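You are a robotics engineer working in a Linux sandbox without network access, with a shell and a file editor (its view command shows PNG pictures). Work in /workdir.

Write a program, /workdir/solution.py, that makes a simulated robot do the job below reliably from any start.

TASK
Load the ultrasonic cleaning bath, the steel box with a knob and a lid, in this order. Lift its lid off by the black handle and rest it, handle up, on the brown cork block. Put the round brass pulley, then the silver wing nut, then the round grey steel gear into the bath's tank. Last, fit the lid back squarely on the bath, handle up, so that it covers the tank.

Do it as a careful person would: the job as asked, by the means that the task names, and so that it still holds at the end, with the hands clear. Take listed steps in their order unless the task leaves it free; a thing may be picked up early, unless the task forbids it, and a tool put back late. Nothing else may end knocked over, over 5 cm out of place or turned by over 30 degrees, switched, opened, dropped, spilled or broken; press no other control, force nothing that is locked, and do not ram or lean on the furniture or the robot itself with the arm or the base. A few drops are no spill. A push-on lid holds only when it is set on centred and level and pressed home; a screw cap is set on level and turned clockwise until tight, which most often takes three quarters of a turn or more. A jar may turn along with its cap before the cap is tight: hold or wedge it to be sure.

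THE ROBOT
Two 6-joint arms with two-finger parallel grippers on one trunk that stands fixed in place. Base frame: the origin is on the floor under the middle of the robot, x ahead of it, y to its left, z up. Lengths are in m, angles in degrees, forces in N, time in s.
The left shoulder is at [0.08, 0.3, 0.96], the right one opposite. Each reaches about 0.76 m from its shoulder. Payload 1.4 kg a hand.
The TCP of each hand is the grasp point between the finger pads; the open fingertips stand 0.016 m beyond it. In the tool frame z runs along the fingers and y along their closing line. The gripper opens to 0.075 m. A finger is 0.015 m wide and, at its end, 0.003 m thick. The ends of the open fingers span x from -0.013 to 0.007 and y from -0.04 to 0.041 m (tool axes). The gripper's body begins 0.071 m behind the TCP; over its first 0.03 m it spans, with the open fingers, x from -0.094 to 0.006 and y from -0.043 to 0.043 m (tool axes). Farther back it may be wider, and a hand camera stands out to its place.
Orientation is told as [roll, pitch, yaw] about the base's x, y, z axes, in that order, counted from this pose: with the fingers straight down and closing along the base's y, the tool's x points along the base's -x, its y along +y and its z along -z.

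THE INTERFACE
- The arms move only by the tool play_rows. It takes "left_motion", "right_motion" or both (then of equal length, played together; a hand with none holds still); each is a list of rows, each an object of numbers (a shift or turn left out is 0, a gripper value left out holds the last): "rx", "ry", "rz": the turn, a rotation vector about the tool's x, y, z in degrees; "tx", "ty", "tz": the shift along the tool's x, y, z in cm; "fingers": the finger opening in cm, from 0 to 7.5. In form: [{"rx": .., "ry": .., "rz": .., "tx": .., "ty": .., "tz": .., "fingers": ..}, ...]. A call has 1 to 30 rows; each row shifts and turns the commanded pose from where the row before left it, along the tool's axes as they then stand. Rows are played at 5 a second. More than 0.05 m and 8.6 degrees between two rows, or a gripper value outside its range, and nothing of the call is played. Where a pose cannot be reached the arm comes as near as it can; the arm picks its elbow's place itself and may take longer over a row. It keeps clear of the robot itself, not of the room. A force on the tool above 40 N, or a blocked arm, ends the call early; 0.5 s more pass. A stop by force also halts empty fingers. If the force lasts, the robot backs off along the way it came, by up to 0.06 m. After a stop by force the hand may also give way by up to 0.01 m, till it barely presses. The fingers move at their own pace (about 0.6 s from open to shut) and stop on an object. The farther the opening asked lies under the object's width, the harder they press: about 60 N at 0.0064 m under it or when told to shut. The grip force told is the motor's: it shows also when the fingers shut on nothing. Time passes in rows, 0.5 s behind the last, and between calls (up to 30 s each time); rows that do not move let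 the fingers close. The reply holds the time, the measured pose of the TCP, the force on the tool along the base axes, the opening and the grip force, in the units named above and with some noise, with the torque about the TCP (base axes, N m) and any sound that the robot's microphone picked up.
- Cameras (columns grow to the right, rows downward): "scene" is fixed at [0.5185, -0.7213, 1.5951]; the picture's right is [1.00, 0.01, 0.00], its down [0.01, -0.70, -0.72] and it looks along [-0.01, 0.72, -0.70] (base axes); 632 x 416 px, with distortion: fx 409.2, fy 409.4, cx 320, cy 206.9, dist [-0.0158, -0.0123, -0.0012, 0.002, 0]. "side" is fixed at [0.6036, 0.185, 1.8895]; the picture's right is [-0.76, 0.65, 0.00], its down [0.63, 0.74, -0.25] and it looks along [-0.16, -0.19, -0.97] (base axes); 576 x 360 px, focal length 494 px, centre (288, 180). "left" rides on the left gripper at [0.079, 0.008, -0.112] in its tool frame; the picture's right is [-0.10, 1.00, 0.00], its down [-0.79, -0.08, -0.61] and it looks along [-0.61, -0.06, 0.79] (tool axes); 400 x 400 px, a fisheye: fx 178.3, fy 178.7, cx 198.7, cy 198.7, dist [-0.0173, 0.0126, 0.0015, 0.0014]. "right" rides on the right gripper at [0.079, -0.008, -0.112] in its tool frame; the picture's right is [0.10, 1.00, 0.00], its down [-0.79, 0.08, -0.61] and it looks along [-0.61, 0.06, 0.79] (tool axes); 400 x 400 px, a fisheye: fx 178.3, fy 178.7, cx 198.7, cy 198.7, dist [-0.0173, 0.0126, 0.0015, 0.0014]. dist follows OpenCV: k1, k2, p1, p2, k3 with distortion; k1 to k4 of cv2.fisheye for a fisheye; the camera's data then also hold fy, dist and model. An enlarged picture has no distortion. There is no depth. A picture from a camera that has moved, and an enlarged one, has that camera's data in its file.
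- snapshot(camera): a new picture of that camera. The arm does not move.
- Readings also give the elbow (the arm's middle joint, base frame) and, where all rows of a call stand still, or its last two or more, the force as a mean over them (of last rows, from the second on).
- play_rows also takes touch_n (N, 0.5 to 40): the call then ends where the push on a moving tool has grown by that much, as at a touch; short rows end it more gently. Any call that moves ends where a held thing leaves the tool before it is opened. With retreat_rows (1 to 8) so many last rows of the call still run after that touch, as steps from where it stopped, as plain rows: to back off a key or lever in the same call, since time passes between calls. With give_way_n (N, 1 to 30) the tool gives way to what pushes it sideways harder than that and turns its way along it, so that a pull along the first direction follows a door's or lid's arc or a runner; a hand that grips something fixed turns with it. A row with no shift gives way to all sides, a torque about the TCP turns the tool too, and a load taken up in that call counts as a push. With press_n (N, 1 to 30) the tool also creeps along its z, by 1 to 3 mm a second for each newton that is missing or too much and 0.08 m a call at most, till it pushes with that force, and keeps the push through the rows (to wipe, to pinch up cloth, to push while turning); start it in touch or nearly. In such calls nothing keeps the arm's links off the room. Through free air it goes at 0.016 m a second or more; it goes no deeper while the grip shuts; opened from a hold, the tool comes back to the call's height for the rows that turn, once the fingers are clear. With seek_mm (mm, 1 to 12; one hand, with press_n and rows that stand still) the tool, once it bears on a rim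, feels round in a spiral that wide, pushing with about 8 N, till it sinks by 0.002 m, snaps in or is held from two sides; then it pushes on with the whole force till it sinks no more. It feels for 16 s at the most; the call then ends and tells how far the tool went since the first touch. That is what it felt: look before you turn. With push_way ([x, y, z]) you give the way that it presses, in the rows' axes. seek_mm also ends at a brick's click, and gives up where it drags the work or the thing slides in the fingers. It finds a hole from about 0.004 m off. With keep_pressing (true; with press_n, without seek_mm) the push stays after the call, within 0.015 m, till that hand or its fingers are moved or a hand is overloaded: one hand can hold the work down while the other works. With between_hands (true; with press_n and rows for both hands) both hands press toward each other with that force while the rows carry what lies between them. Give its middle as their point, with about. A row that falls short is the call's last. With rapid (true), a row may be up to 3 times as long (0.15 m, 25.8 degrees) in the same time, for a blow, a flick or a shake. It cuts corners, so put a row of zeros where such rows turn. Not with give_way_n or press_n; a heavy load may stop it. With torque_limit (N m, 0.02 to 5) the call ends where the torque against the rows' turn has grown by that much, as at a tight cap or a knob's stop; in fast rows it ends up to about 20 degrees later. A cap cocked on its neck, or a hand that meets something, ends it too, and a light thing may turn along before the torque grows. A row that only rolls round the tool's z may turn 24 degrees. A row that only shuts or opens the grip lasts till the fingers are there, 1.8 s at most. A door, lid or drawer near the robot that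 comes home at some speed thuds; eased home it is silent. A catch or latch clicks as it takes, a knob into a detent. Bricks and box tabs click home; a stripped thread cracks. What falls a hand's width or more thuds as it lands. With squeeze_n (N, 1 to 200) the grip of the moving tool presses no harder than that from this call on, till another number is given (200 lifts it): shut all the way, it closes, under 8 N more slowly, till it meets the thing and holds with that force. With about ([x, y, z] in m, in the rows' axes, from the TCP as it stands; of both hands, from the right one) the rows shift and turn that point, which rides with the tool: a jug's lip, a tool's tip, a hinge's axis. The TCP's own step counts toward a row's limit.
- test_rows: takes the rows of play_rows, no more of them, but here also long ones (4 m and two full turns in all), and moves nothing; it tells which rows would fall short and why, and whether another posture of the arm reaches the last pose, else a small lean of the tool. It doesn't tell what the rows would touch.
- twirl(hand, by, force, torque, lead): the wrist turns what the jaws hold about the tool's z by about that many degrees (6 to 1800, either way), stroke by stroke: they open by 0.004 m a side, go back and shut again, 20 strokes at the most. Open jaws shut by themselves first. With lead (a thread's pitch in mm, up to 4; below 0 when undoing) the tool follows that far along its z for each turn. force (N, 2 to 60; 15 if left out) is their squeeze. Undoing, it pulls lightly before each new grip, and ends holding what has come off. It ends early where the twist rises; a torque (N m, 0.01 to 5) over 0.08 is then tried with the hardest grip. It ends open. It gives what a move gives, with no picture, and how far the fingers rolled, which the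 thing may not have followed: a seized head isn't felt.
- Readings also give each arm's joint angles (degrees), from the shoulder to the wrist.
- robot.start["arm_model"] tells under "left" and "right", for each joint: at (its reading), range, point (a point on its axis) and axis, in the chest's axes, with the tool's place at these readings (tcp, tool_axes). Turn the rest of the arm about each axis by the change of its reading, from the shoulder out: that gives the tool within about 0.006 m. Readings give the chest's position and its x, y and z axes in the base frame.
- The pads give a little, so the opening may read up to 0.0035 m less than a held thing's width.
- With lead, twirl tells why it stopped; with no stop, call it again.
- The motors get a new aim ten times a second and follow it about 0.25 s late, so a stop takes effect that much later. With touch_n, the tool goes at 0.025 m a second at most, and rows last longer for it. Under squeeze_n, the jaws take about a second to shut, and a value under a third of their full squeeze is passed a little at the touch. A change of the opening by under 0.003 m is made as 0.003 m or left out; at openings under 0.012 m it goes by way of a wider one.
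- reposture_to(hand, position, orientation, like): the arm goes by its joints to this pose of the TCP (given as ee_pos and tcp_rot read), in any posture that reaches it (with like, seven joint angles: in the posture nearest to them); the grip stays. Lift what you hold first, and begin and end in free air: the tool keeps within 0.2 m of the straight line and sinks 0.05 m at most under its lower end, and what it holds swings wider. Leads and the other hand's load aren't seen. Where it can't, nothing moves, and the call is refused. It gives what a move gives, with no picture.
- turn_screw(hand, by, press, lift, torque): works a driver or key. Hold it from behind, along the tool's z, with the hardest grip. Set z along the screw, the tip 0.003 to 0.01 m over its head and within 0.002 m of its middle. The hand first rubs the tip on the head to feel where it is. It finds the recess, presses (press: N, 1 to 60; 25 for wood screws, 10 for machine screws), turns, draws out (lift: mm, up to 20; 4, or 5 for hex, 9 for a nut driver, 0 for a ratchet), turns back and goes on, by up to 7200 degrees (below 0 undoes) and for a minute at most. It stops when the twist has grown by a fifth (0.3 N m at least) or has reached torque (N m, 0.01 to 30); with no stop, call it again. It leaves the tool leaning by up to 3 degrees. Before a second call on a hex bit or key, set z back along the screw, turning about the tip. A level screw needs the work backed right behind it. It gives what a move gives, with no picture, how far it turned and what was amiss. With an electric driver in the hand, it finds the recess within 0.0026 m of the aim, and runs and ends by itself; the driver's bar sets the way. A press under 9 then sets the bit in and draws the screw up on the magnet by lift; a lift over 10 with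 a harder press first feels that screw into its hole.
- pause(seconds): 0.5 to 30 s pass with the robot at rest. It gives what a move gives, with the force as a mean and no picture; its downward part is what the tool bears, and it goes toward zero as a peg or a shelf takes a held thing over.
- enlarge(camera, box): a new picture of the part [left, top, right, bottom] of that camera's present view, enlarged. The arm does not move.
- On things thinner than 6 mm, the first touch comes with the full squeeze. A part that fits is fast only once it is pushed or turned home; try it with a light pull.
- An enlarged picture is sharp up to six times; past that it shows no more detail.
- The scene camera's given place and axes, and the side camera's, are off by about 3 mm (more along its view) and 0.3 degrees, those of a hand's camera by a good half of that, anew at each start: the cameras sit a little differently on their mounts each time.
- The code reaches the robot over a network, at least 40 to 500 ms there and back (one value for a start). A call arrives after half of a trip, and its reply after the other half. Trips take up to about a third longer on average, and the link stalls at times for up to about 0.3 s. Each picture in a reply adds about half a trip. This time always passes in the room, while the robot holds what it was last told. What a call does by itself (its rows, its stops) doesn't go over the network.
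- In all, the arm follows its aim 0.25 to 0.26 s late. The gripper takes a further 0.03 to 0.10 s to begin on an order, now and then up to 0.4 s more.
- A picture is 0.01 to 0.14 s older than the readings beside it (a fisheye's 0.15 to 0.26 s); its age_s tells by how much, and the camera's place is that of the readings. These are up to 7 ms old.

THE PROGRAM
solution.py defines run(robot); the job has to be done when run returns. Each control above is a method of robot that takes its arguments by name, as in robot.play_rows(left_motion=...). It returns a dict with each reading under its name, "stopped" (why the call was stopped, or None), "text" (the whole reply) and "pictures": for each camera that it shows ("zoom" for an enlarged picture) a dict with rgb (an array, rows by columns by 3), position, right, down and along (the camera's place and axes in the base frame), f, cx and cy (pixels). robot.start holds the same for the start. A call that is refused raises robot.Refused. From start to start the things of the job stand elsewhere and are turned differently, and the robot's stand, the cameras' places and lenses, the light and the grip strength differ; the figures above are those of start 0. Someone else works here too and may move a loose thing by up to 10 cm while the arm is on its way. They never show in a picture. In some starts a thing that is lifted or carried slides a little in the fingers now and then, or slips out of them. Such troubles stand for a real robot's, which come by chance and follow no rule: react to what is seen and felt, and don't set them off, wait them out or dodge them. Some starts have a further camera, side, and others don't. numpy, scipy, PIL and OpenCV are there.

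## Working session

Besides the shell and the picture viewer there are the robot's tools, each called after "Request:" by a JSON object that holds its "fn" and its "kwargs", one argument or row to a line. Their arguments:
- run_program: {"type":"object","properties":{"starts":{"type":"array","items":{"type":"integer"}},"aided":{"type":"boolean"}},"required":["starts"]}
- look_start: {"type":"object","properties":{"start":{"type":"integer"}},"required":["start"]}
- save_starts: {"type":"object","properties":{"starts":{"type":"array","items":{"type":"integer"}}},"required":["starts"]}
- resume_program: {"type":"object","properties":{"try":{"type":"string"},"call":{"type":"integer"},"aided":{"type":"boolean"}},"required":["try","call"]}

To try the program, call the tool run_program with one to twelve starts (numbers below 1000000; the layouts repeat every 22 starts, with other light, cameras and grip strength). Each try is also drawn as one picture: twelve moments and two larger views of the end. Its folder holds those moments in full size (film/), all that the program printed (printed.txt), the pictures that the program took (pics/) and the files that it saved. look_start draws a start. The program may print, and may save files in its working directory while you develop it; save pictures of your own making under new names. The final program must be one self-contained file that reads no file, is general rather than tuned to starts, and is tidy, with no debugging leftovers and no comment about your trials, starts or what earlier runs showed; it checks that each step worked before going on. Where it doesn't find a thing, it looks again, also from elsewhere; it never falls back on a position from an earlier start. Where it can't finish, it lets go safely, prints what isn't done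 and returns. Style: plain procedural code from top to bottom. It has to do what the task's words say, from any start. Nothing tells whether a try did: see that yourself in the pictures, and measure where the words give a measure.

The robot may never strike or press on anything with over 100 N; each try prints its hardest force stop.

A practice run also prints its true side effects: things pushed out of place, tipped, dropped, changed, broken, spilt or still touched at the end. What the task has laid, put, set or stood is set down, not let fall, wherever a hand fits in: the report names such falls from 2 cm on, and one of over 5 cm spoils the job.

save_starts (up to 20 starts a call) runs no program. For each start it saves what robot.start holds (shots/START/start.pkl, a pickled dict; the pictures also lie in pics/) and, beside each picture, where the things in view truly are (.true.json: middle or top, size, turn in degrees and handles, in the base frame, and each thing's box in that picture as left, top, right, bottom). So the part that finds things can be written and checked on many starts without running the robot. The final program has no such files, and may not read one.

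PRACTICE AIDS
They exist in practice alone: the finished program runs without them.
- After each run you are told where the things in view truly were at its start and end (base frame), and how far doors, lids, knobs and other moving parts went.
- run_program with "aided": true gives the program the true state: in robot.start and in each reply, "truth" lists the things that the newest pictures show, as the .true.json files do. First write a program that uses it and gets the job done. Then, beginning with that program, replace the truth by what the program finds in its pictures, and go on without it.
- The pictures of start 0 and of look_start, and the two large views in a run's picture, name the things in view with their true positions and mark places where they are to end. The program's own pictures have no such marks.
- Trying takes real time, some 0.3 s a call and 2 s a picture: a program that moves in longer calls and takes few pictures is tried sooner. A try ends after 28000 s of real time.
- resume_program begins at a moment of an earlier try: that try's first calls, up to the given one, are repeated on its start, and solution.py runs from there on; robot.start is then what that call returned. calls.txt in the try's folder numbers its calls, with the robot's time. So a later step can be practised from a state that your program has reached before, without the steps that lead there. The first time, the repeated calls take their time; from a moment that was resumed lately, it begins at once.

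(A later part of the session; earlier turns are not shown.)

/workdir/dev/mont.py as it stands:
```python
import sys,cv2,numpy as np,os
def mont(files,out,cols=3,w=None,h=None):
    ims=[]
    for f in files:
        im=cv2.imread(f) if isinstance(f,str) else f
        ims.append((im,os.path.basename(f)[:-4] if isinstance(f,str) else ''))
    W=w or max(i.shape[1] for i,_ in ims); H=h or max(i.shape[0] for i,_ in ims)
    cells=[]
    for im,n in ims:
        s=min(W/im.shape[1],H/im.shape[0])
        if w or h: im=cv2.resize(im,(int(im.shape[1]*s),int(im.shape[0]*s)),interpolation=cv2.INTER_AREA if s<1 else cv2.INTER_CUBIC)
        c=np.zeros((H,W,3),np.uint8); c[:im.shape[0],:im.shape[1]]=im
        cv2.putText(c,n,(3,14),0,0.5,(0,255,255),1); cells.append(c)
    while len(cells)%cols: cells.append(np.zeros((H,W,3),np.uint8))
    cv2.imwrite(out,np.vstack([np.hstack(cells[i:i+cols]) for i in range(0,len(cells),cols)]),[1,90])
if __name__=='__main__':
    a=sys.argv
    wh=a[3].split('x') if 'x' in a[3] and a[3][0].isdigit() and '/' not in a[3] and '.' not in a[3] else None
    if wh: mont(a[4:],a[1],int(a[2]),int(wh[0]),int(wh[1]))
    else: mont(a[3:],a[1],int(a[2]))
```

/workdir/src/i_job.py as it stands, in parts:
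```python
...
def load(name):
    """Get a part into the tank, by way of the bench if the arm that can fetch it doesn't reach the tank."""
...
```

View /workdir/dev/o.jpg

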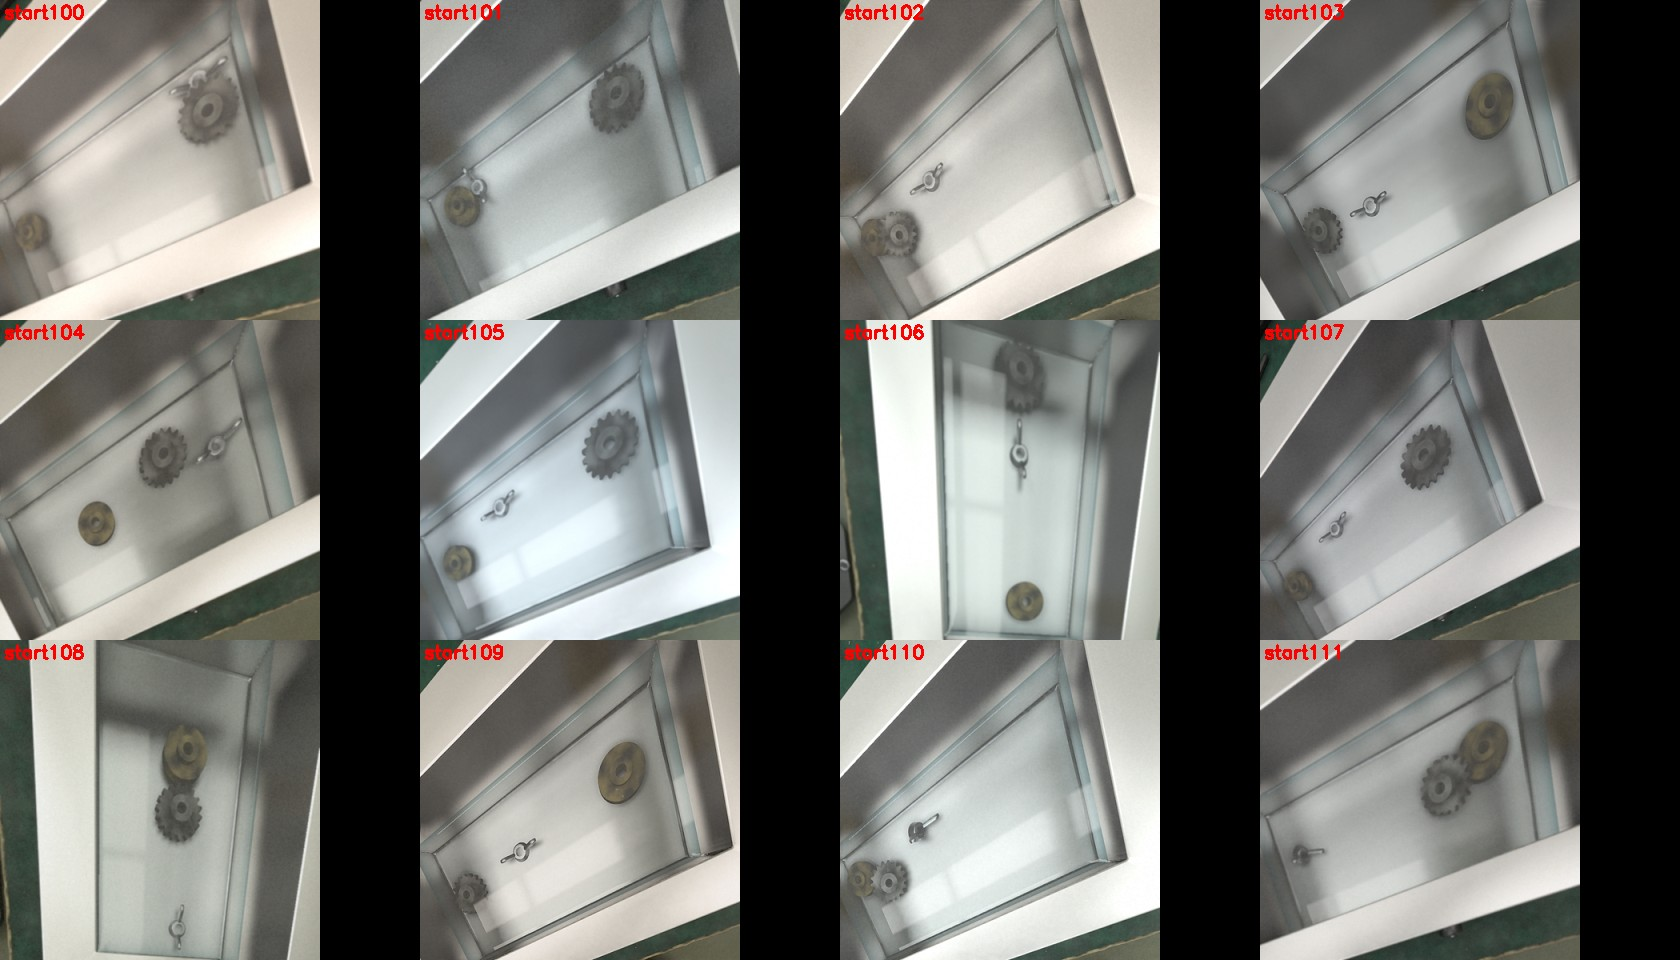

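```bash
cd /workdir && head -5 runs/021_start103/calls.txt | cut -c1-250; echo ...; for d in runs/021_*; do echo $d $(wc -l < $d/calls.txt) reposture $(grep -c reposture $d/calls.txt) other: $(grep -i -E "stop|slip|left the|refus|thud|sound" $d/calls.txt | cut -c1-160 | head -3); done
cat > dev/lids.py <<'EOF'
import sys,glob,json,cv2,numpy as np
sys.path.insert(0,'/workdir/dev')
from mont import mont
ims=[]
for run in sorted(glob.glob(f'/workdir/runs/{sys.argv[1]}_*')):
    fixed=[np.array(json.load(open(f))['position']) for f in glob.glob(run+'/pics/000_s*.json')]
    z=[f for f in sorted(glob.glob(run+'/pics/*_zoom.json')) if min(np.linalg.norm(json.load(open(f))['position']-p) for p in fixed)>0.05]
    f=[f for f in sorted(glob.glob(run+'/pics/*_left.png')) if f>z[-1]][1]
    im=cv2.imread(f); im=(255*(im/255.)**0.75).astype(np.uint8)
    f0=[f for f in sorted(glob.glob(run+'/pics/*_left.png')) if f>z[-1]][0]
    im=cv2.imread(f0); im=(255*(im/255.)**0.75).astype(np.uint8)
    cv2.putText(im,run.split('_')[-1],(4,18),0,0.6,(0,0,255),2); ims.append(im)
mont(ims,'/workdir/dev/o.jpg',4,360,360)
EOF
python3 dev/lids.py 021
```

```text
1 0.1 s snapshot
2 1.4 s snapshot
3 6.5 s play_rows
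4 10.5 s play_rows
5 10.6 s enlarge
...
runs/021_start100 273 reposture 0 other:
runs/021_start101 292 reposture 0 other:
runs/021_start102 288 reposture 0 other:
runs/021_start103 269 reposture 0 other:
runs/021_start104 275 reposture 0 other:
runs/021_start105 248 reposture 0 other:
runs/021_start106 252 reposture 0 other:
runs/021_start107 280 reposture 0 other:
runs/021_start108 262 reposture 0 other:
runs/021_start109 277 reposture 0 other:
runs/021_start110 294 reposture 0 other:
runs/021_start111 273 reposture 0 other:
```

View /workdir/dev/o.jpg

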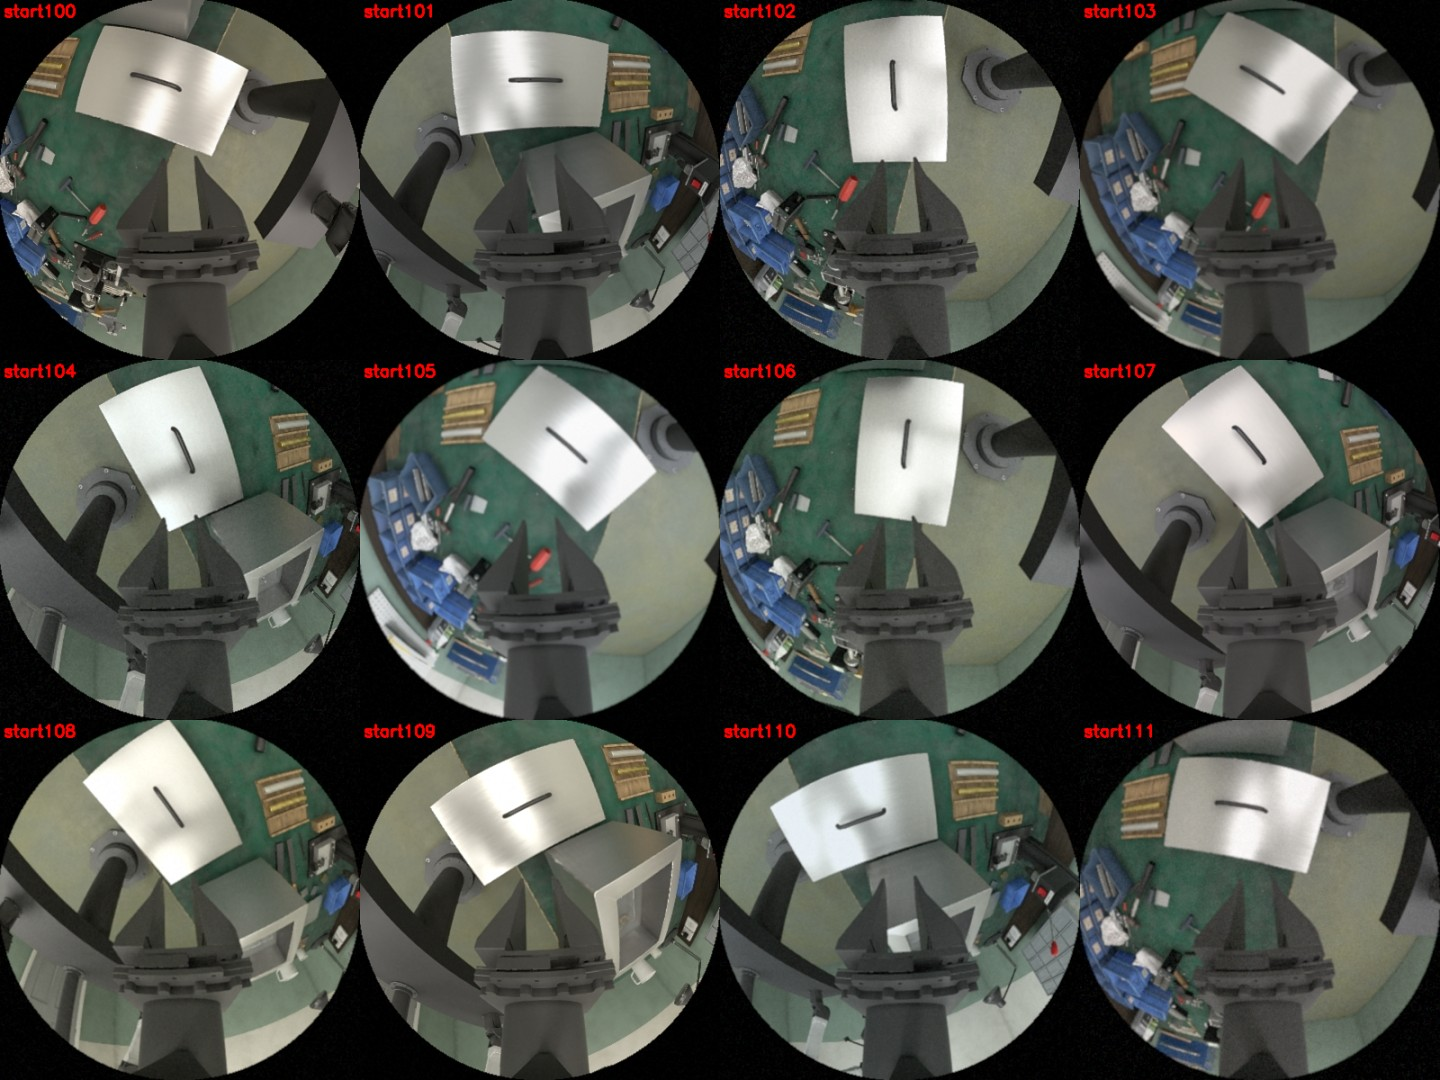

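Request:
{"fn": "run_program", "kwargs": {
  "starts": [112,113,114,115,116,117,118,119,120,121]
}}

```text
start 112: the program ran to its end; ended at 548 s after 254 calls; force stops 0; side effects: none; picture: runs/022_start112/film.png
truly, at the start (base frame, m): bath lid middle [0.523, -0.03, 0.976], turned -104.0 degrees; sanding block middle [0.47, 0.201, 0.795], turned 27.0 degrees; brass pulley middle [0.64, -0.331, 0.79], turned 153.0 degrees; wing nut middle [0.499, -0.375, 0.79], turned -168.0 degrees; steel gear middle [0.471, -0.218, 0.789], turned -95.0 degrees; ultrasonic bath middle [0.535, -0.033, 0.87], turned -104.0 degrees; ultrasonic bath power button middle [0.424, -0.102, 0.806], slid to -0.0 (shut 0.0, open 0.002); large screwdriver middle [0.544, 0.493, 0.792], turned -112.0 degrees; bath cord middle [0.61, -0.167, 0.799]; bath plug middle [0.648, -0.25, 0.8], turned -93.0 degrees; ultrasonic bath timer knob middle [0.433, -0.042, 0.812], turned to 0.0 degrees (shut 0.0, open 270.0); t-handle key middle [0.595, 0.435, 0.784], turned -35.0 degrees; small screwdriver middle [0.539, 0.556, 0.786], turned -128.0 degrees; black lever middle [0.605, 0.502, 0.787], turned -162.0 degrees; sheet offcut middle [0.696, 0.355, 0.781], turned -90.0 degrees; digital scale tare button middle [0.709, -0.38, 0.799], slid to -0.0 (shut 0.0, open 0.002)
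truly, at the end (base frame, m): bath lid middle [0.526, -0.03, 0.976], turned -103.0 degrees; sanding block middle [0.47, 0.201, 0.795], turned 27.0 degrees; brass pulley middle [0.526, -0.108, 0.85], turned -132.0 degrees; wing nut middle [0.558, 0.052, 0.85], turned -104.0 degrees; steel gear middle [0.531, -0.081, 0.858], turned -101.0 degrees; ultrasonic bath middle [0.535, -0.033, 0.87], turned -104.0 degrees; feed handwheel middle [0.462, 0.63, 0.815], turned to 0.0 degrees (shut 0.0, open 360.0); cross slide handwheel middle [0.384, 0.753, 0.827], turned to -0.0 degrees (shut 0.0, open 360.0); tailstock handwheel middle [0.526, 0.612, 0.883], turned to -0.0 degrees (shut 0.0, open 360.0); cross slide middle [0.472, 0.743, 0.849], slid to -0.0 (shut -0.022, open 0.009); large screwdriver middle [0.544, 0.493, 0.792], turned -112.0 degrees; small screwdriver middle [0.539, 0.556, 0.786], turned -128.0 degrees; half-turned bar middle [0.526, 0.777, 0.885], turned 86.0 degrees
truly, parts that move: ultrasonic bath power button slides from 0 (shut) to 2 (open) mm: -0 at the start, -0 to -0 on the way, -0 at the end; ultrasonic bath timer knob turns from 0 (shut) to 270 (open) degrees: 0 at the start, 0 to 0 on the way, 0 at the end; digital scale tare button slides from 0 (shut) to 2 (open) mm: -0 at the start, -0 to -0 on the way, -0 at the end; feed handwheel turns from 0 (shut) to 360 (open) degrees: 0 at the start, 0 to 0 on the way, 0 at the end; cross slide handwheel turns from 0 (shut) to 360 (open) degrees: -0 at the start, -0 to -0 on the way, -0 at the end; tailstock handwheel turns from 0 (shut) to 360 (open) degrees: -0 at the start, -0 to -0 on the way, -0 at the end; cross slide slides from -22 (shut) to 9 (open) mm: -0 at the start, -0 to -0 on the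 way, -0 at the end; drill lever turns from 0 (shut) to 72 (open) degrees: -0 at the start, -0 to -0 on the way, -0 at the end
Done.

start 113: the program ran to its end; ended at 649 s after 298 calls; force stops 0; side effects: none; picture: runs/022_start113/film.png
truly, at the start (base frame, m): bath lid middle [0.54, -0.04, 0.976], turned -90.0 degrees; sanding block middle [0.495, 0.188, 0.795], turned -79.0 degrees; brass pulley middle [0.552, -0.378, 0.79], turned 32.0 degrees; wing nut middle [0.493, -0.28, 0.79], turned -11.0 degrees; steel gear middle [0.484, -0.378, 0.789], turned 103.0 degrees; ultrasonic bath middle [0.552, -0.04, 0.87], turned -90.0 degrees; ultrasonic bath power button middle [0.462, -0.135, 0.806], slid to -0.0 (shut 0.0, open 0.002); ultrasonic bath timer knob middle [0.456, -0.074, 0.812], turned to 0.0 degrees (shut 0.0, open 270.0); large screwdriver middle [0.544, 0.543, 0.792], turned -112.0 degrees; bath plug middle [0.652, -0.194, 0.8], turned -85.0 degrees; t-handle key middle [0.595, 0.485, 0.784], turned -35.0 degrees; bath cord middle [0.646, -0.145, 0.794]; digital scale tare button middle [0.709, -0.33, 0.799], slid to -0.0 (shut 0.0, open 0.002); sheet offcut middle [0.696, 0.405, 0.781], turned -90.0 degrees; small screwdriver middle [0.539, 0.606, 0.786], turned -128.0 degrees; black lever middle [0.605, 0.552, 0.787], turned -162.0 degrees
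truly, at the end (base frame, m): bath lid middle [0.545, -0.041, 0.976], turned -91.0 degrees; sanding block middle [0.495, 0.188, 0.795], turned -79.0 degrees; brass pulley middle [0.566, -0.118, 0.85], turned 101.0 degrees; steel gear middle [0.556, 0.043, 0.849], turned 122.0 degrees; ultrasonic bath middle [0.552, -0.04, 0.87], turned -90.0 degrees; feed handwheel middle [0.462, 0.68, 0.815], turned to 0.0 degrees (shut 0.0, open 360.0); tailstock handwheel middle [0.526, 0.662, 0.883], turned to -0.0 degrees (shut 0.0, open 360.0); large screwdriver middle [0.544, 0.543, 0.792], turned -112.0 degrees; cross slide handwheel middle [0.384, 0.803, 0.827], turned to -0.0 degrees (shut 0.0, open 360.0); small screwdriver middle [0.539, 0.606, 0.786], turned -128.0 degrees; live centre middle [0.526, 0.756, 0.885], turned to 0.0 degrees (shut 0.0, open 360.0); cross slide middle [0.472, 0.793, 0.849], slid to -0.0 (shut -0.022, open 0.009); lathe carriage middle [0.466, 0.803, 0.825], slid to 0.0 (shut -0.066, open 0.018); paper strip middle [0.44, 0.814, 0.788], its own corners [[0.433, 0.928, 0.788], [0.433, 0.701, 0.788], [0.446, 0.701, 0.788], [0.446, 0.928, 0.788]], 100% lying open; black lever middle [0.605, 0.552, 0.787], turned -162.0 degrees
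truly, parts that move: ultrasonic bath power button slides from 0 (shut) to 2 (open) mm: -0 at the start, -0 to -0 on the way, -0 at the end; ultrasonic bath timer knob turns from 0 (shut) to 270 (open) degrees: 0 at the start, 0 to 0 on the way, 0 at the end; digital scale tare button slides from 0 (shut) to 2 (open) mm: -0 at the start, -0 to -0 on the way, -0 at the end; feed handwheel turns from 0 (shut) to 360 (open) degrees: 0 at the start, 0 to 0 on the way, 0 at the end; tailstock handwheel turns from 0 (shut) to 360 (open) degrees: -0 at the start, -0 to -0 on the way, -0 at the end; cross slide handwheel turns from 0 (shut) to 360 (open) degrees: -0 at the start, -0 to -0 on the way, -0 at the end; live centre turns from 0 (shut) to 360 (open) degrees: 0 at the start, 0 to 0 on the way, 0 at the end; cross slide slides from -22 (shut) to 9 (open) mm: -0 at the start, -0 to -0 on the way, -0 at the end
Done.

start 114: the program ran to its end; ended at 650 s after 270 calls; force stops 0; side effects: none; picture: runs/022_start114/film.png
truly, at the start (base frame, m): bath lid middle [0.54, -0.04, 0.976], turned -90.0 degrees; sanding block middle [0.512, 0.255, 0.795], turned 11.0 degrees; brass pulley middle [0.62, -0.31, 0.79], turned 105.0 degrees; wing nut middle [0.503, -0.311, 0.79], turned -87.0 degrees; steel gear middle [0.563, -0.33, 0.789], turned -88.0 degrees; ultrasonic bath middle [0.552, -0.04, 0.87], turned -90.0 degrees; ultrasonic bath power button middle [0.462, -0.135, 0.806], slid to -0.0 (shut 0.0, open 0.002); ultrasonic bath timer knob middle [0.456, -0.074, 0.812], turned to 0.0 degrees (shut 0.0, open 270.0); large screwdriver middle [0.544, 0.543, 0.792], turned -112.0 degrees; bath plug middle [0.652, -0.194, 0.8],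 turned -85.0 degrees; t-handle key middle [0.595, 0.485, 0.784], turned -35.0 degrees; bath cord middle [0.646, -0.145, 0.794]; digital scale tare button middle [0.709, -0.33, 0.799], slid to -0.0 (shut 0.0, open 0.002); sheet offcut middle [0.696, 0.405, 0.781], turned -90.0 degrees; small screwdriver middle [0.539, 0.606, 0.786], turned -128.0 degrees; black lever middle [0.605, 0.552, 0.787], turned -162.0 degrees
truly, at the end (base frame, m): bath lid middle [0.544, -0.04, 0.976], turned -90.0 degrees; sanding block middle [0.512, 0.255, 0.795], turned 11.0 degrees; brass pulley middle [0.563, -0.116, 0.85], turned -164.0 degrees; wing nut middle [0.552, -0.006, 0.85], turned 91.0 degrees; steel gear middle [0.556, 0.043, 0.849], turned 7.0 degrees; ultrasonic bath middle [0.552, -0.04, 0.87], turned -90.0 degrees; feed handwheel middle [0.462, 0.68, 0.815], turned to 0.0 degrees (shut 0.0, open 360.0); large screwdriver middle [0.544, 0.543, 0.792], turned -112.0 degrees; small screwdriver middle [0.539, 0.606, 0.786], turned -128.0 degrees
truly, parts that move: ultrasonic bath power button slides from 0 (shut) to 2 (open) mm: -0 at the start, -0 to -0 on the way, -0 at the end; ultrasonic bath timer knob turns from 0 (shut) to 270 (open) degrees: 0 at the start, 0 to 0 on the way, 0 at the end; digital scale tare button slides from 0 (shut) to 2 (open) mm: -0 at the start, -0 to -0 on the way, -0 at the end; feed handwheel turns from 0 (shut) to 360 (open) degrees: 0 at the start, 0 to 0 on the way, 0 at the end; tailstock handwheel turns from 0 (shut) to 360 (open) degrees: -0 at the start, -0 to -0 on the way, -0 at the end; drill lever turns from 0 (shut) to 72 (open) degrees: -0 at the start, -0 to -0 on the way, -0 at the end; drill switch turns from 0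 (shut) to 24 (open) degrees: 0 at the start, 0 to 0 on the way, 0 at the end; drill quill slides from 0 (shut) to 36 (open) mm: -0 at the start, -0 to -0 on the way, -0 at the end
Done.

start 115: the program ran to its end; ended at 631 s after 258 calls; force stops 0; side effects: none; picture: runs/022_start115/film.png
truly, at the start (base frame, m): bath lid middle [0.513, 0.092, 0.976], turned 177.0 degrees; sanding block middle [0.463, 0.355, 0.795], turned -116.0 degrees; brass pulley middle [0.634, -0.351, 0.79], turned 116.0 degrees; wing nut middle [0.47, -0.168, 0.79], turned 141.0 degrees; steel gear middle [0.527, -0.247, 0.789], turned -94.0 degrees; ultrasonic bath middle [0.512, 0.08, 0.87], turned 177.0 degrees; ultrasonic bath power button middle [0.423, 0.176, 0.806], slid to -0.0 (shut 0.0, open 0.002); ultrasonic bath timer knob middle [0.484, 0.178, 0.812], turned to 0.0 degrees (shut 0.0, open 270.0); bath cord middle [0.534, -0.07, 0.798]; digital scale tare button middle [0.709, -0.23, 0.799], slid to -0.0 (shut 0.0, open 0.002); bath plug middle [0.649, -0.1, 0.8], turned -90.0 degrees; job card middle [0.705, -0.435, 0.781], turned -96.0 degrees; large screwdriver middle [0.544, 0.643, 0.792], turned -112.0 degrees; brass bar middle [0.745, 0.296, 0.791], turned 86.0 degrees; emery stick middle [0.691, 0.095, 0.785], turned 85.0 degrees; bar tray middle [0.745, 0.297, 0.785], turned -90.0 degrees
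truly, at the end (base frame, m): bath lid middle [0.514, 0.09, 0.976], turned 176.0 degrees; sanding block middle [0.464, 0.355, 0.795], turned -116.0 degrees; brass pulley middle [0.598, 0.08, 0.85], turned 123.0 degrees; steel gear middle [0.441, 0.102, 0.856], turned -107.0 degrees; ultrasonic bath middle [0.512, 0.08, 0.87], turned 177.0 degrees; large screwdriver middle [0.544, 0.643, 0.792], turned -112.0 degrees; feed handwheel middle [0.462, 0.78, 0.815], turned to 0.0 degrees (shut 0.0, open 360.0); tailstock handwheel middle [0.526, 0.762, 0.883], turned to -0.0 degrees (shut 0.0, open 360.0)
truly, parts that move: ultrasonic bath power button slides from 0 (shut) to 2 (open) mm: -0 at the start, -0 to -0 on the way, -0 at the end; ultrasonic bath timer knob turns from 0 (shut) to 270 (open) degrees: 0 at the start, 0 to 0 on the way, 0 at the end; digital scale tare button slides from 0 (shut) to 2 (open) mm: -0 at the start, -0 to -0 on the way, -0 at the end; feed handwheel turns from 0 (shut) to 360 (open) degrees: 0 at the start, 0 to 0 on the way, 0 at the end; tailstock handwheel turns from 0 (shut) to 360 (open) degrees: -0 at the start, -0 to -0 on the way, -0 at the end; drill lever turns from 0 (shut) to 72 (open) degrees: -0 at the start, -0 to -0 on the way, -0 at the end; drill switch turns from 0 (shut) to 24 (open) degrees: 0 at the start, 0 to 0 on the way, 0 at the end; drill quill slides from 0 (shut) to 36 (open) mm: -0 at the start, -0 to -0 on the way, -0 at the end
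Done.

start 116: the program ran to its end; ended at 621 s after 284 calls; force stops 0; side effects: none; picture: runs/022_start116/film.png
truly, at the start (base frame, m): bath lid middle [0.59, 0.21, 0.976], turned -90.0 degrees; sanding block middle [0.568, 0.536, 0.795], turned -159.0 degrees; brass pulley middle [0.626, -0.115, 0.79], turned -138.0 degrees; wing nut middle [0.474, 0.139, 0.79], turned 150.0 degrees; steel gear middle [0.631, 0.019, 0.789], turned 154.0 degrees; ultrasonic bath middle [0.602, 0.21, 0.87], turned -90.0 degrees; ultrasonic bath timer knob middle [0.506, 0.176, 0.812], turned to 0.0 degrees (shut 0.0, open 270.0); ultrasonic bath power button middle [0.512, 0.115, 0.806], slid to -0.0 (shut 0.0, open 0.002); emery stick middle [0.741, 0.245, 0.785], turned 85.0 degrees; bath cord middle [0.696, 0.105, 0.794]; job card middle [0.755, -0.285, 0.781], turned -96.0 degrees; bath plug middle [0.702, 0.056, 0.8], turned -85.0 degrees; measuring jug middle [0.771, -0.462, 0.845], turned -140.0 degrees; hand file middle [0.788, 0.236, 0.791], turned 94.0 degrees; digital scale tare button middle [0.759, -0.08, 0.799], slid to -0.0 (shut 0.0, open 0.002); brass bar middle [0.795, 0.446, 0.791], turned 86.0 degrees
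truly, at the end (base frame, m): bath lid middle [0.593, 0.208, 0.976], turned -89.0 degrees; sanding block middle [0.568, 0.536, 0.795], turned -159.0 degrees; brass pulley middle [0.619, 0.196, 0.85], turned 40.0 degrees; wing nut middle [0.623, 0.118, 0.852], turned -124.0 degrees; steel gear middle [0.62, 0.141, 0.853], turned -131.0 degrees; ultrasonic bath middle [0.602, 0.21, 0.87], turned -90.0 degrees
truly, parts that move: ultrasonic bath timer knob turns from 0 (shut) to 270 (open) degrees: 0 at the start, 0 to 0 on the way, 0 at the end; ultrasonic bath power button slides from 0 (shut) to 2 (open) mm: -0 at the start, -0 to -0 on the way, -0 at the end; digital scale tare button slides from 0 (shut) to 2 (open) mm: -0 at the start, -0 to -0 on the way, -0 at the end; drill lever turns from 0 (shut) to 72 (open) degrees: -0 at the start, -0 to -0 on the way, -0 at the end; drill switch turns from 0 (shut) to 24 (open) degrees: 0 at the start, 0 to 0 on the way, 0 at the end; drill quill slides from 0 (shut) to 36 (open) mm: -0 at the start, -0 to -0 on the way, -0 at the end; motor shaft turns from 0 (shut) to 360 (open) degrees: -0 at the start, -0 to -0 on the way, -0 at the end; tailstock handwheel turns from 0 (shut) to 360 (open) degrees: -0 at the start, -0 to -0 on the way, -0 at the end
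Done.

start 117: the program ran to its end; ended at 560 s after 244 calls; force stops 0; side effects: none; picture: runs/022_start117/film.png
truly, at the start (base frame, m): bath lid middle [0.39, 0.21, 0.976], turned -90.0 degrees; sanding block middle [0.372, 0.49, 0.795], turned 132.0 degrees; brass pulley middle [0.483, -0.201, 0.79], turned -40.0 degrees; wing nut middle [0.319, 0.05, 0.79], turned 159.0 degrees; steel gear middle [0.479, -0.082, 0.789], turned 79.0 degrees; ultrasonic bath middle [0.402, 0.21, 0.87], turned -90.0 degrees; job card middle [0.555, -0.285, 0.781], turned -96.0 degrees; measuring jug middle [0.571, -0.462, 0.845], turned -140.0 degrees; ink pad middle [0.675, -0.335, 0.788], turned -90.0 degrees; digital scale tare button middle [0.559, -0.08, 0.799], slid to -0.0 (shut 0.0, open 0.002); inspection stamp middle [0.67, -0.24, 0.811], turned -67.0 degrees; soap cup middle [0.705, -0.428, 0.815], turned -102.0 degrees; ultrasonic bath timer knob middle [0.306, 0.176, 0.812], turned to 0.0 degrees (shut 0.0, open 270.0); bath plug middle [0.502, 0.056, 0.8], turned -85.0 degrees; digital scale middle [0.645, -0.025, 0.789], turned -90.0 degrees; large screwdriver middle [0.394, 0.793, 0.792], turned -112.0 degrees
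truly, at the end (base frame, m): bath lid middle [0.393, 0.213, 0.976], turned -91.0 degrees; sanding block middle [0.372, 0.49, 0.795], turned 132.0 degrees; brass pulley middle [0.415, 0.298, 0.85], turned 85.0 degrees; wing nut middle [0.44, 0.29, 0.85], turned -129.0 degrees; steel gear middle [0.366, 0.2, 0.849], turned 167.0 degrees; ultrasonic bath middle [0.402, 0.21, 0.87], turned -90.0 degrees; large screwdriver middle [0.394, 0.793, 0.792], turned -112.0 degrees; ultrasonic bath timer knob middle [0.306, 0.176, 0.812], turned to 0.0 degrees (shut 0.0, open 270.0); t-handle key middle [0.445, 0.735, 0.784], turned -35.0 degrees; measuring jug middle [0.571, -0.462, 0.845], turned -140.0 degrees
truly, parts that move: digital scale tare button slides from 0 (shut) to 2 (open) mm: -0 at the start, -0 to -0 on the way, -0 at the end; ultrasonic bath timer knob turns from 0 (shut) to 270 (open) degrees: 0 at the start, 0 to 0 on the way, 0 at the end; ultrasonic bath power button slides from 0 (shut) to 2 (open) mm: -0 at the start, -0 to -0 on the way, -0 at the end; drill lever turns from 0 (shut) to 72 (open) degrees: -0 at the start, -0 to -0 on the way, -0 at the end; drill switch turns from 0 (shut) to 24 (open) degrees: 0 at the start, 0 to 0 on the way, 0 at the end; drill quill slides from 0 (shut) to 36 (open) mm: -0 at the start, -0 to -0 on the way, -0 at the end; table clamp screw turns from 0 (shut) to 360 (open) degrees: 0 at the start, 0 to 0 on the way, 0 at the end; drill chuck turns from 0 (shut) to 360 (open) degrees: 0 at the start, 0 to 0 on the way, 0 at the end
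Done.

start 118: the program ran to its end; ended at 525 s after 237 calls; force stops 0; side effects: none; picture: runs/022_start118/film.png
truly, at the start (base frame, m): bath lid middle [0.39, 0.21, 0.976], turned -90.0 degrees; sanding block middle [0.306, 0.438, 0.795], turned 15.0 degrees; brass pulley middle [0.487, -0.007, 0.79], turned -33.0 degrees; wing nut middle [0.271, 0.017, 0.79], turned -103.0 degrees; steel gear middle [0.383, 0.023, 0.789], turned -114.0 degrees; ultrasonic bath middle [0.402, 0.21, 0.87], turned -90.0 degrees; job card middle [0.555, -0.285, 0.781], turned -96.0 degrees; measuring jug middle [0.571, -0.462, 0.845], turned -140.0 degrees; ink pad middle [0.675, -0.335, 0.788], turned -90.0 degrees; digital scale tare button middle [0.559, -0.08, 0.799], slid to -0.0 (shut 0.0, open 0.002); inspection stamp middle [0.67, -0.24, 0.811], turned -67.0 degrees; soap cup middle [0.705, -0.428, 0.815], turned -102.0 degrees; ultrasonic bath timer knob middle [0.306, 0.176, 0.812], turned to 0.0 degrees (shut 0.0, open 270.0); bath plug middle [0.502, 0.056, 0.8], turned -85.0 degrees; digital scale middle [0.645, -0.025, 0.789], turned -90.0 degrees; large screwdriver middle [0.394, 0.793, 0.792], turned -112.0 degrees
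truly, at the end (base frame, m): bath lid middle [0.393, 0.21, 0.976], turned -89.0 degrees; sanding block middle [0.307, 0.439, 0.795], turned 14.0 degrees; brass pulley middle [0.401, 0.139, 0.85], turned 76.0 degrees; wing nut middle [0.406, 0.238, 0.85], turned 90.0 degrees; steel gear middle [0.411, 0.28, 0.849], turned -60.0 degrees; ultrasonic bath middle [0.402, 0.21, 0.87], turned -90.0 degrees; large screwdriver middle [0.394, 0.793, 0.792], turned -112.0 degrees; ultrasonic bath timer knob middle [0.306, 0.176, 0.812], turned to 0.0 degrees (shut 0.0, open 270.0); t-handle key middle [0.445, 0.735, 0.784], turned -35.0 degrees; sheet offcut middle [0.546, 0.655, 0.781], turned -90.0 degrees; measuring jug middle [0.571, -0.462, 0.845], turned -140.0 degrees
truly, parts that move: digital scale tare button slides from 0 (shut) to 2 (open) mm: -0 at the start, -0 to -0 on the way, -0 at the end; ultrasonic bath timer knob turns from 0 (shut) to 270 (open) degrees: 0 at the start, 0 to 0 on the way, 0 at the end; drill lever turns from 0 (shut) to 72 (open) degrees: -0 at the start, -0 to -0 on the way, -0 at the end; drill switch turns from 0 (shut) to 24 (open) degrees: 0 at the start, 0 to 0 on the way, 0 at the end; drill quill slides from 0 (shut) to 36 (open) mm: -0 at the start, -0 to -0 on the way, -0 at the end; ultrasonic bath power button slides from 0 (shut) to 2 (open) mm: -0 at the start, -0 to -0 on the way, -0 at the end; drill chuck turns from 0 (shut) to 360 (open) degrees: 0 at the start, 0 to 0 on the way, 0 at the end; table clamp screw turns from 0 (shut) to 360 (open) degrees: 0 at the start, 0 to 0 on the way, 0 at the end
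Done.

start 119: the program ran to its end; ended at 591 s after 270 calls; force stops 0; side effects: none; picture: runs/022_start119/film.png
truly, at the start (base frame, m): bath lid middle [0.595, -0.079, 0.976], turned -94.0 degrees; sanding block middle [0.525, 0.236, 0.795], turned 151.0 degrees; brass pulley middle [0.565, -0.373, 0.79], turned 87.0 degrees; wing nut middle [0.506, -0.422, 0.79], turned 34.0 degrees; steel gear middle [0.502, -0.349, 0.789], turned -21.0 degrees; ultrasonic bath middle [0.607, -0.08, 0.87], turned -94.0 degrees; ultrasonic bath power button middle [0.511, -0.168, 0.806], slid to -0.0 (shut 0.0, open 0.002); ultrasonic bath timer knob middle [0.508, -0.107, 0.812], turned to 0.0 degrees (shut 0.0, open 270.0); large screwdriver middle [0.594, 0.493, 0.792], turned -112.0 degrees; t-handle key middle [0.645, 0.435, 0.784], turned -35.0 degrees; bath plug middle [0.702, -0.243, 0.8], turned -83.0 degrees; small screwdriver middle [0.589, 0.556, 0.786], turned -128.0 degrees; bath cord middle [0.698, -0.193, 0.795]; black lever middle [0.655, 0.502, 0.787], turned -162.0 degrees; feed handwheel middle [0.512, 0.63, 0.815], turned to 0.0 degrees (shut 0.0, open 360.0); tailstock handwheel middle [0.576, 0.612, 0.883], turned to -0.0 degrees (shut 0.0, open 360.0)
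truly, at the end (base frame, m): bath lid middle [0.598, -0.078, 0.976], turned -93.0 degrees; sanding block middle [0.525, 0.236, 0.795], turned 151.0 degrees; brass pulley middle [0.621, 0.009, 0.85], turned -178.0 degrees; steel gear middle [0.634, -0.07, 0.849], turned -74.0 degrees; ultrasonic bath middle [0.607, -0.08, 0.87], turned -94.0 degrees; cross slide handwheel middle [0.434, 0.753, 0.827], turned to -0.0 degrees (shut 0.0, open 360.0); feed handwheel middle [0.512, 0.63, 0.815], turned to 0.0 degrees (shut 0.0, open 360.0); tailstock handwheel middle [0.576, 0.612, 0.883], turned to -0.0 degrees (shut 0.0, open 360.0); cross slide middle [0.522, 0.743, 0.849], slid to -0.0 (shut -0.022, open 0.009); large screwdriver middle [0.594, 0.493, 0.792], turned -112.0 degrees
truly, parts that move: ultrasonic bath power button slides from 0 (shut) to 2 (open) mm: -0 at the start, -0 to -0 on the way, -0 at the end; ultrasonic bath timer knob turns from 0 (shut) to 270 (open) degrees: 0 at the start, 0 to 0 on the way, 0 at the end; feed handwheel turns from 0 (shut) to 360 (open) degrees: 0 at the start, 0 to 0 on the way, 0 at the end; tailstock handwheel turns from 0 (shut) to 360 (open) degrees: -0 at the start, -0 to -0 on the way, -0 at the end; digital scale tare button slides from 0 (shut) to 2 (open) mm: -0 at the start, -0 to -0 on the way, -0 at the end; cross slide handwheel turns from 0 (shut) to 360 (open) degrees: -0 at the start, -0 to -0 on the way, -0 at the end; cross slide slides from -22 (shut) to 9 (open) mm: -0 at the start, -0 to -0 on the way, -0 at the end; lathe carriage slides from -66 (shut) to 18 (open) mm: 0 at the start, 0 to 0 on the way, 0 at the end
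Done.

start 120: the program ran to its end; ended at 797 s after 309 calls; force stops 0; side effects: none; picture: runs/022_start120/film.png
truly, at the start (base frame, m): bath lid middle [0.518, -0.143, 0.976], turned -90.0 degrees; sanding block middle [0.477, 0.118, 0.795], turned 99.0 degrees; brass pulley middle [0.578, -0.484, 0.79], turned 177.0 degrees; wing nut middle [0.421, -0.32, 0.79], turned 129.0 degrees; steel gear middle [0.507, -0.39, 0.789], turned -70.0 degrees; ultrasonic bath middle [0.53, -0.143, 0.87], turned -90.0 degrees; ultrasonic bath power button middle [0.439, -0.237, 0.806], slid to -0.0 (shut 0.0, open 0.002); ultrasonic bath timer knob middle [0.433, -0.177, 0.812], turned to 0.0 degrees (shut 0.0, open 270.0); large screwdriver middle [0.544, 0.493, 0.792], turned -112.0 degrees; t-handle key middle [0.595, 0.435, 0.784], turned -35.0 degrees; small screwdriver middle [0.539, 0.556, 0.786], turned -128.0 degrees; black lever middle [0.605, 0.502, 0.787], turned -162.0 degrees; sheet offcut middle [0.696, 0.355, 0.781], turned -90.0 degrees; tailstock handwheel middle [0.526, 0.612, 0.883], turned to -0.0 degrees (shut 0.0, open 360.0); feed handwheel middle [0.462, 0.63, 0.815], turned to 0.0 degrees (shut 0.0, open 360.0); spacer tube middle [0.726, 0.352, 0.787], turned -117.0 degrees
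truly, at the end (base frame, m): bath lid middle [0.52, -0.145, 0.976], turned -90.0 degrees; sanding block middle [0.477, 0.118, 0.795], turned 100.0 degrees; brass pulley middle [0.535, -0.121, 0.85], turned 106.0 degrees; wing nut middle [0.533, -0.064, 0.85], turned 89.0 degrees; steel gear middle [0.54, -0.192, 0.849], turned -2.0 degrees; ultrasonic bath middle [0.53, -0.143, 0.87], turned -90.0 degrees; feed handwheel middle [0.462, 0.63, 0.815], turned to 0.0 degrees (shut 0.0, open 360.0); tailstock handwheel middle [0.526, 0.612, 0.883], turned to -0.0 degrees (shut 0.0, open 360.0); cross slide handwheel middle [0.384, 0.753, 0.827], turned to -0.0 degrees (shut 0.0, open 360.0); cross slide middle [0.472, 0.743, 0.849], slid to -0.0 (shut -0.022, open 0.009); large screwdriver middle [0.544, 0.493, 0.792], turned -112.0 degrees; small screwdriver middle [0.539, 0.556, 0.786], turned -128.0 degrees; lathe carriage middle [0.466, 0.753, 0.825], slid to 0.0 (shut -0.066, open 0.018); paper strip middle [0.44, 0.764, 0.788], its own corners [[0.433, 0.878, 0.788], [0.433, 0.651, 0.788], [0.446, 0.651, 0.788], [0.446, 0.878, 0.788]], 100% lying open; ultrasonic bath power button middle [0.439, -0.237, 0.806], slid to -0.0 (shut 0.0, open 0.002); half-turned bar middle [0.526, 0.777, 0.885], turned 86.0 degrees
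truly, parts that move: ultrasonic bath power button slides from 0 (shut) to 2 (open) mm: -0 at the start, -0 to -0 on the way, -0 at the end; ultrasonic bath timer knob turns from 0 (shut) to 270 (open) degrees: 0 at the start, 0 to 0 on the way, 0 at the end; tailstock handwheel turns from 0 (shut) to 360 (open) degrees: -0 at the start, -0 to -0 on the way, -0 at the end; feed handwheel turns from 0 (shut) to 360 (open) degrees: 0 at the start, 0 to 0 on the way, 0 at the end; cross slide handwheel turns from 0 (shut) to 360 (open) degrees: -0 at the start, -0 to -0 on the way, -0 at the end; cross slide slides from -22 (shut) to 9 (open) mm: -0 at the start, -0 to -0 on the way, -0 at the end; lathe carriage slides from -66 (shut) to 18 (open) mm: 0 at the start, 0 to 0 on the way, 0 at the end; drill lever turns from 0 (shut) to 72 (open) degrees: -0 at the start, -0 to -0 on the way, -0 at the end
Done.

start 121: the program ran to its end; ended at 520 s after 240 calls; force stops 0; side effects: none; picture: runs/022_start121/film.png
truly, at the start (base frame, m): bath lid middle [0.49, 0.21, 0.976], turned -90.0 degrees; sanding block middle [0.386, 0.413, 0.795], turned 91.0 degrees; brass pulley middle [0.488, -0.1, 0.79], turned 157.0 degrees; wing nut middle [0.38, 0.101, 0.79], turned -33.0 degrees; steel gear middle [0.453, 0.028, 0.789], turned -119.0 degrees; ultrasonic bath middle [0.502, 0.21, 0.87], turned -90.0 degrees; ultrasonic bath timer knob middle [0.406, 0.176, 0.812], turned to 0.0 degrees (shut 0.0, open 270.0); ultrasonic bath power button middle [0.412, 0.115, 0.806], slid to -0.0 (shut 0.0, open 0.002); job card middle [0.655, -0.285, 0.781], turned -96.0 degrees; measuring jug middle [0.671, -0.462, 0.845], turned -140.0 degrees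; emery stick middle [0.641, 0.245, 0.785], turned 85.0 degrees; digital scale tare button middle [0.659, -0.08, 0.799], slid to -0.0 (shut 0.0, open 0.002); bath cord middle [0.596, 0.105, 0.794]; ink pad middle [0.775, -0.335, 0.788], turned -90.0 degrees; inspection stamp middle [0.77, -0.24, 0.811], turned -67.0 degrees; bath plug middle [0.602, 0.056, 0.8], turned -85.0 degrees
truly, at the end (base frame, m): bath lid middle [0.493, 0.211, 0.976], turned -90.0 degrees; sanding block middle [0.387, 0.414, 0.795], turned 91.0 degrees; brass pulley middle [0.506, 0.244, 0.85], turned 116.0 degrees; steel gear middle [0.511, 0.285, 0.849], turned -67.0 degrees; ultrasonic bath middle [0.502, 0.21, 0.87], turned -90.0 degrees; ultrasonic bath timer knob middle [0.406, 0.176, 0.812], turned to 0.0 degrees (shut 0.0, open 270.0); large screwdriver middle [0.494, 0.793, 0.792], turned -112.0 degrees
truly, parts that move: ultrasonic bath timer knob turns from 0 (shut) to 270 (open) degrees: 0 at the start, 0 to 0 on the way, 0 at the end; ultrasonic bath power button slides from 0 (shut) to 2 (open) mm: -0 at the start, -0 to -0 on the way, -0 at the end; digital scale tare button slides from 0 (shut) to 2 (open) mm: -0 at the start, -0 to -0 on the way, -0 at the end; drill lever turns from 0 (shut) to 72 (open) degrees: -0 at the start, -0 to -0 on the way, -0 at the end; drill switch turns from 0 (shut) to 24 (open) degrees: 0 at the start, 0 to 0 on the way, 0 at the end; drill quill slides from 0 (shut) to 36 (open) mm: -0 at the start, -0 to -0 on the way, -0 at the end; drill chuck turns from 0 (shut) to 360 (open) degrees: 0 at the start, 0 to 0 on the way, 0 at the end; table clamp screw turns from 0 (shut) to 360 (open) degrees: 0 at the start, 0 to 0 on the way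, 0 at the end
Done.
```

```bash
cd /workdir && python3 dev/tanks.py 022 && cp dev/o.jpg dev/tanks22.jpg && python3 dev/lids.py 022 && cp dev/o.jpg dev/lids22.jpg; for d in runs/021_* runs/022_*; do echo $d calls $(wc -l < $d/calls.txt) reposture $(grep -c reposture $d/calls.txt) left_pics $(ls $d/pics/*_left.png | wc -l) right_pics $(ls $d/pics/*_right.png | wc -l) zooms $(ls $d/pics/*_zoom.png | wc -l) side $(ls $d/pics/000_side.png 2>/dev/null | wc -l) $(cmp -s $d/solution.py solution.py && echo same); done; grep -n -i -E "DEV|truth|open\(|pickle|trial|start [0-9]" solution.py; grep -n "print(" solution.py
```

```text
runs/021_start100 calls 273 reposture 0 left_pics 15 right_pics 15 zooms 24 side 1 same
runs/021_start101 calls 292 reposture 0 left_pics 16 right_pics 15 zooms 25 side 1 same
runs/021_start102 calls 288 reposture 0 left_pics 17 right_pics 15 zooms 25 side 1 same
runs/021_start103 calls 269 reposture 0 left_pics 15 right_pics 15 zooms 24 side 1 same
runs/021_start104 calls 275 reposture 0 left_pics 15 right_pics 15 zooms 24 side 1 same
runs/021_start105 calls 248 reposture 0 left_pics 14 right_pics 15 zooms 23 side 1 same
runs/021_start106 calls 252 reposture 0 left_pics 14 right_pics 15 zooms 23 side 1 same
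runs/021_start107 calls 280 reposture 0 left_pics 15 right_pics 15 zooms 24 side 1 same
runs/021_start108 calls 262 reposture 0 left_pics 15 right_pics 15 zooms 24 side 1 same
runs/021_start109 calls 277 reposture 0 left_pics 15 right_pics 15 zooms 24 side 1 same
runs/021_start110 calls 294 reposture 0 left_pics 15 right_pics 15 zooms 24 side 1 same
runs/021_start111 calls 273 reposture 0 left_pics 15 right_pics 15 zooms 24 side 1 same
runs/022_start112 calls 254 reposture 0 left_pics 15 right_pics 15 zooms 24 side 1 same
runs/022_start113 calls 298 reposture 1 left_pics 17 right_pics 15 zooms 25 side 1 same
runs/022_start114 calls 270 reposture 0 left_pics 15 right_pics 15 zooms 24 side 1 same
runs/022_start115 calls 258 reposture 0 left_pics 15 right_pics 15 zooms 24 side 1 same
runs/022_start116 calls 284 reposture 0 left_pics 20 right_pics 11 zooms 25 side 1 same
runs/022_start117 calls 244 reposture 0 left_pics 15 right_pics 15 zooms 24 side 1 same
runs/022_start118 calls 237 reposture 0 left_pics 21 right_pics 9 zooms 25 side 1 same
runs/022_start119 calls 270 reposture 0 left_pics 15 right_pics 15 zooms 24 side 1 same
runs/022_start120 calls 309 reposture 0 left_pics 16 right_pics 24 zooms 28 side 1 same
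runs/022_start121 calls 240 reposture 0 left_pics 22 right_pics 1 zooms 26 side 1 same
1364:        print('Refused:', refusal)
1367:    print('Not done: ' + ', '.join(todo) if todo else 'Done.')
```

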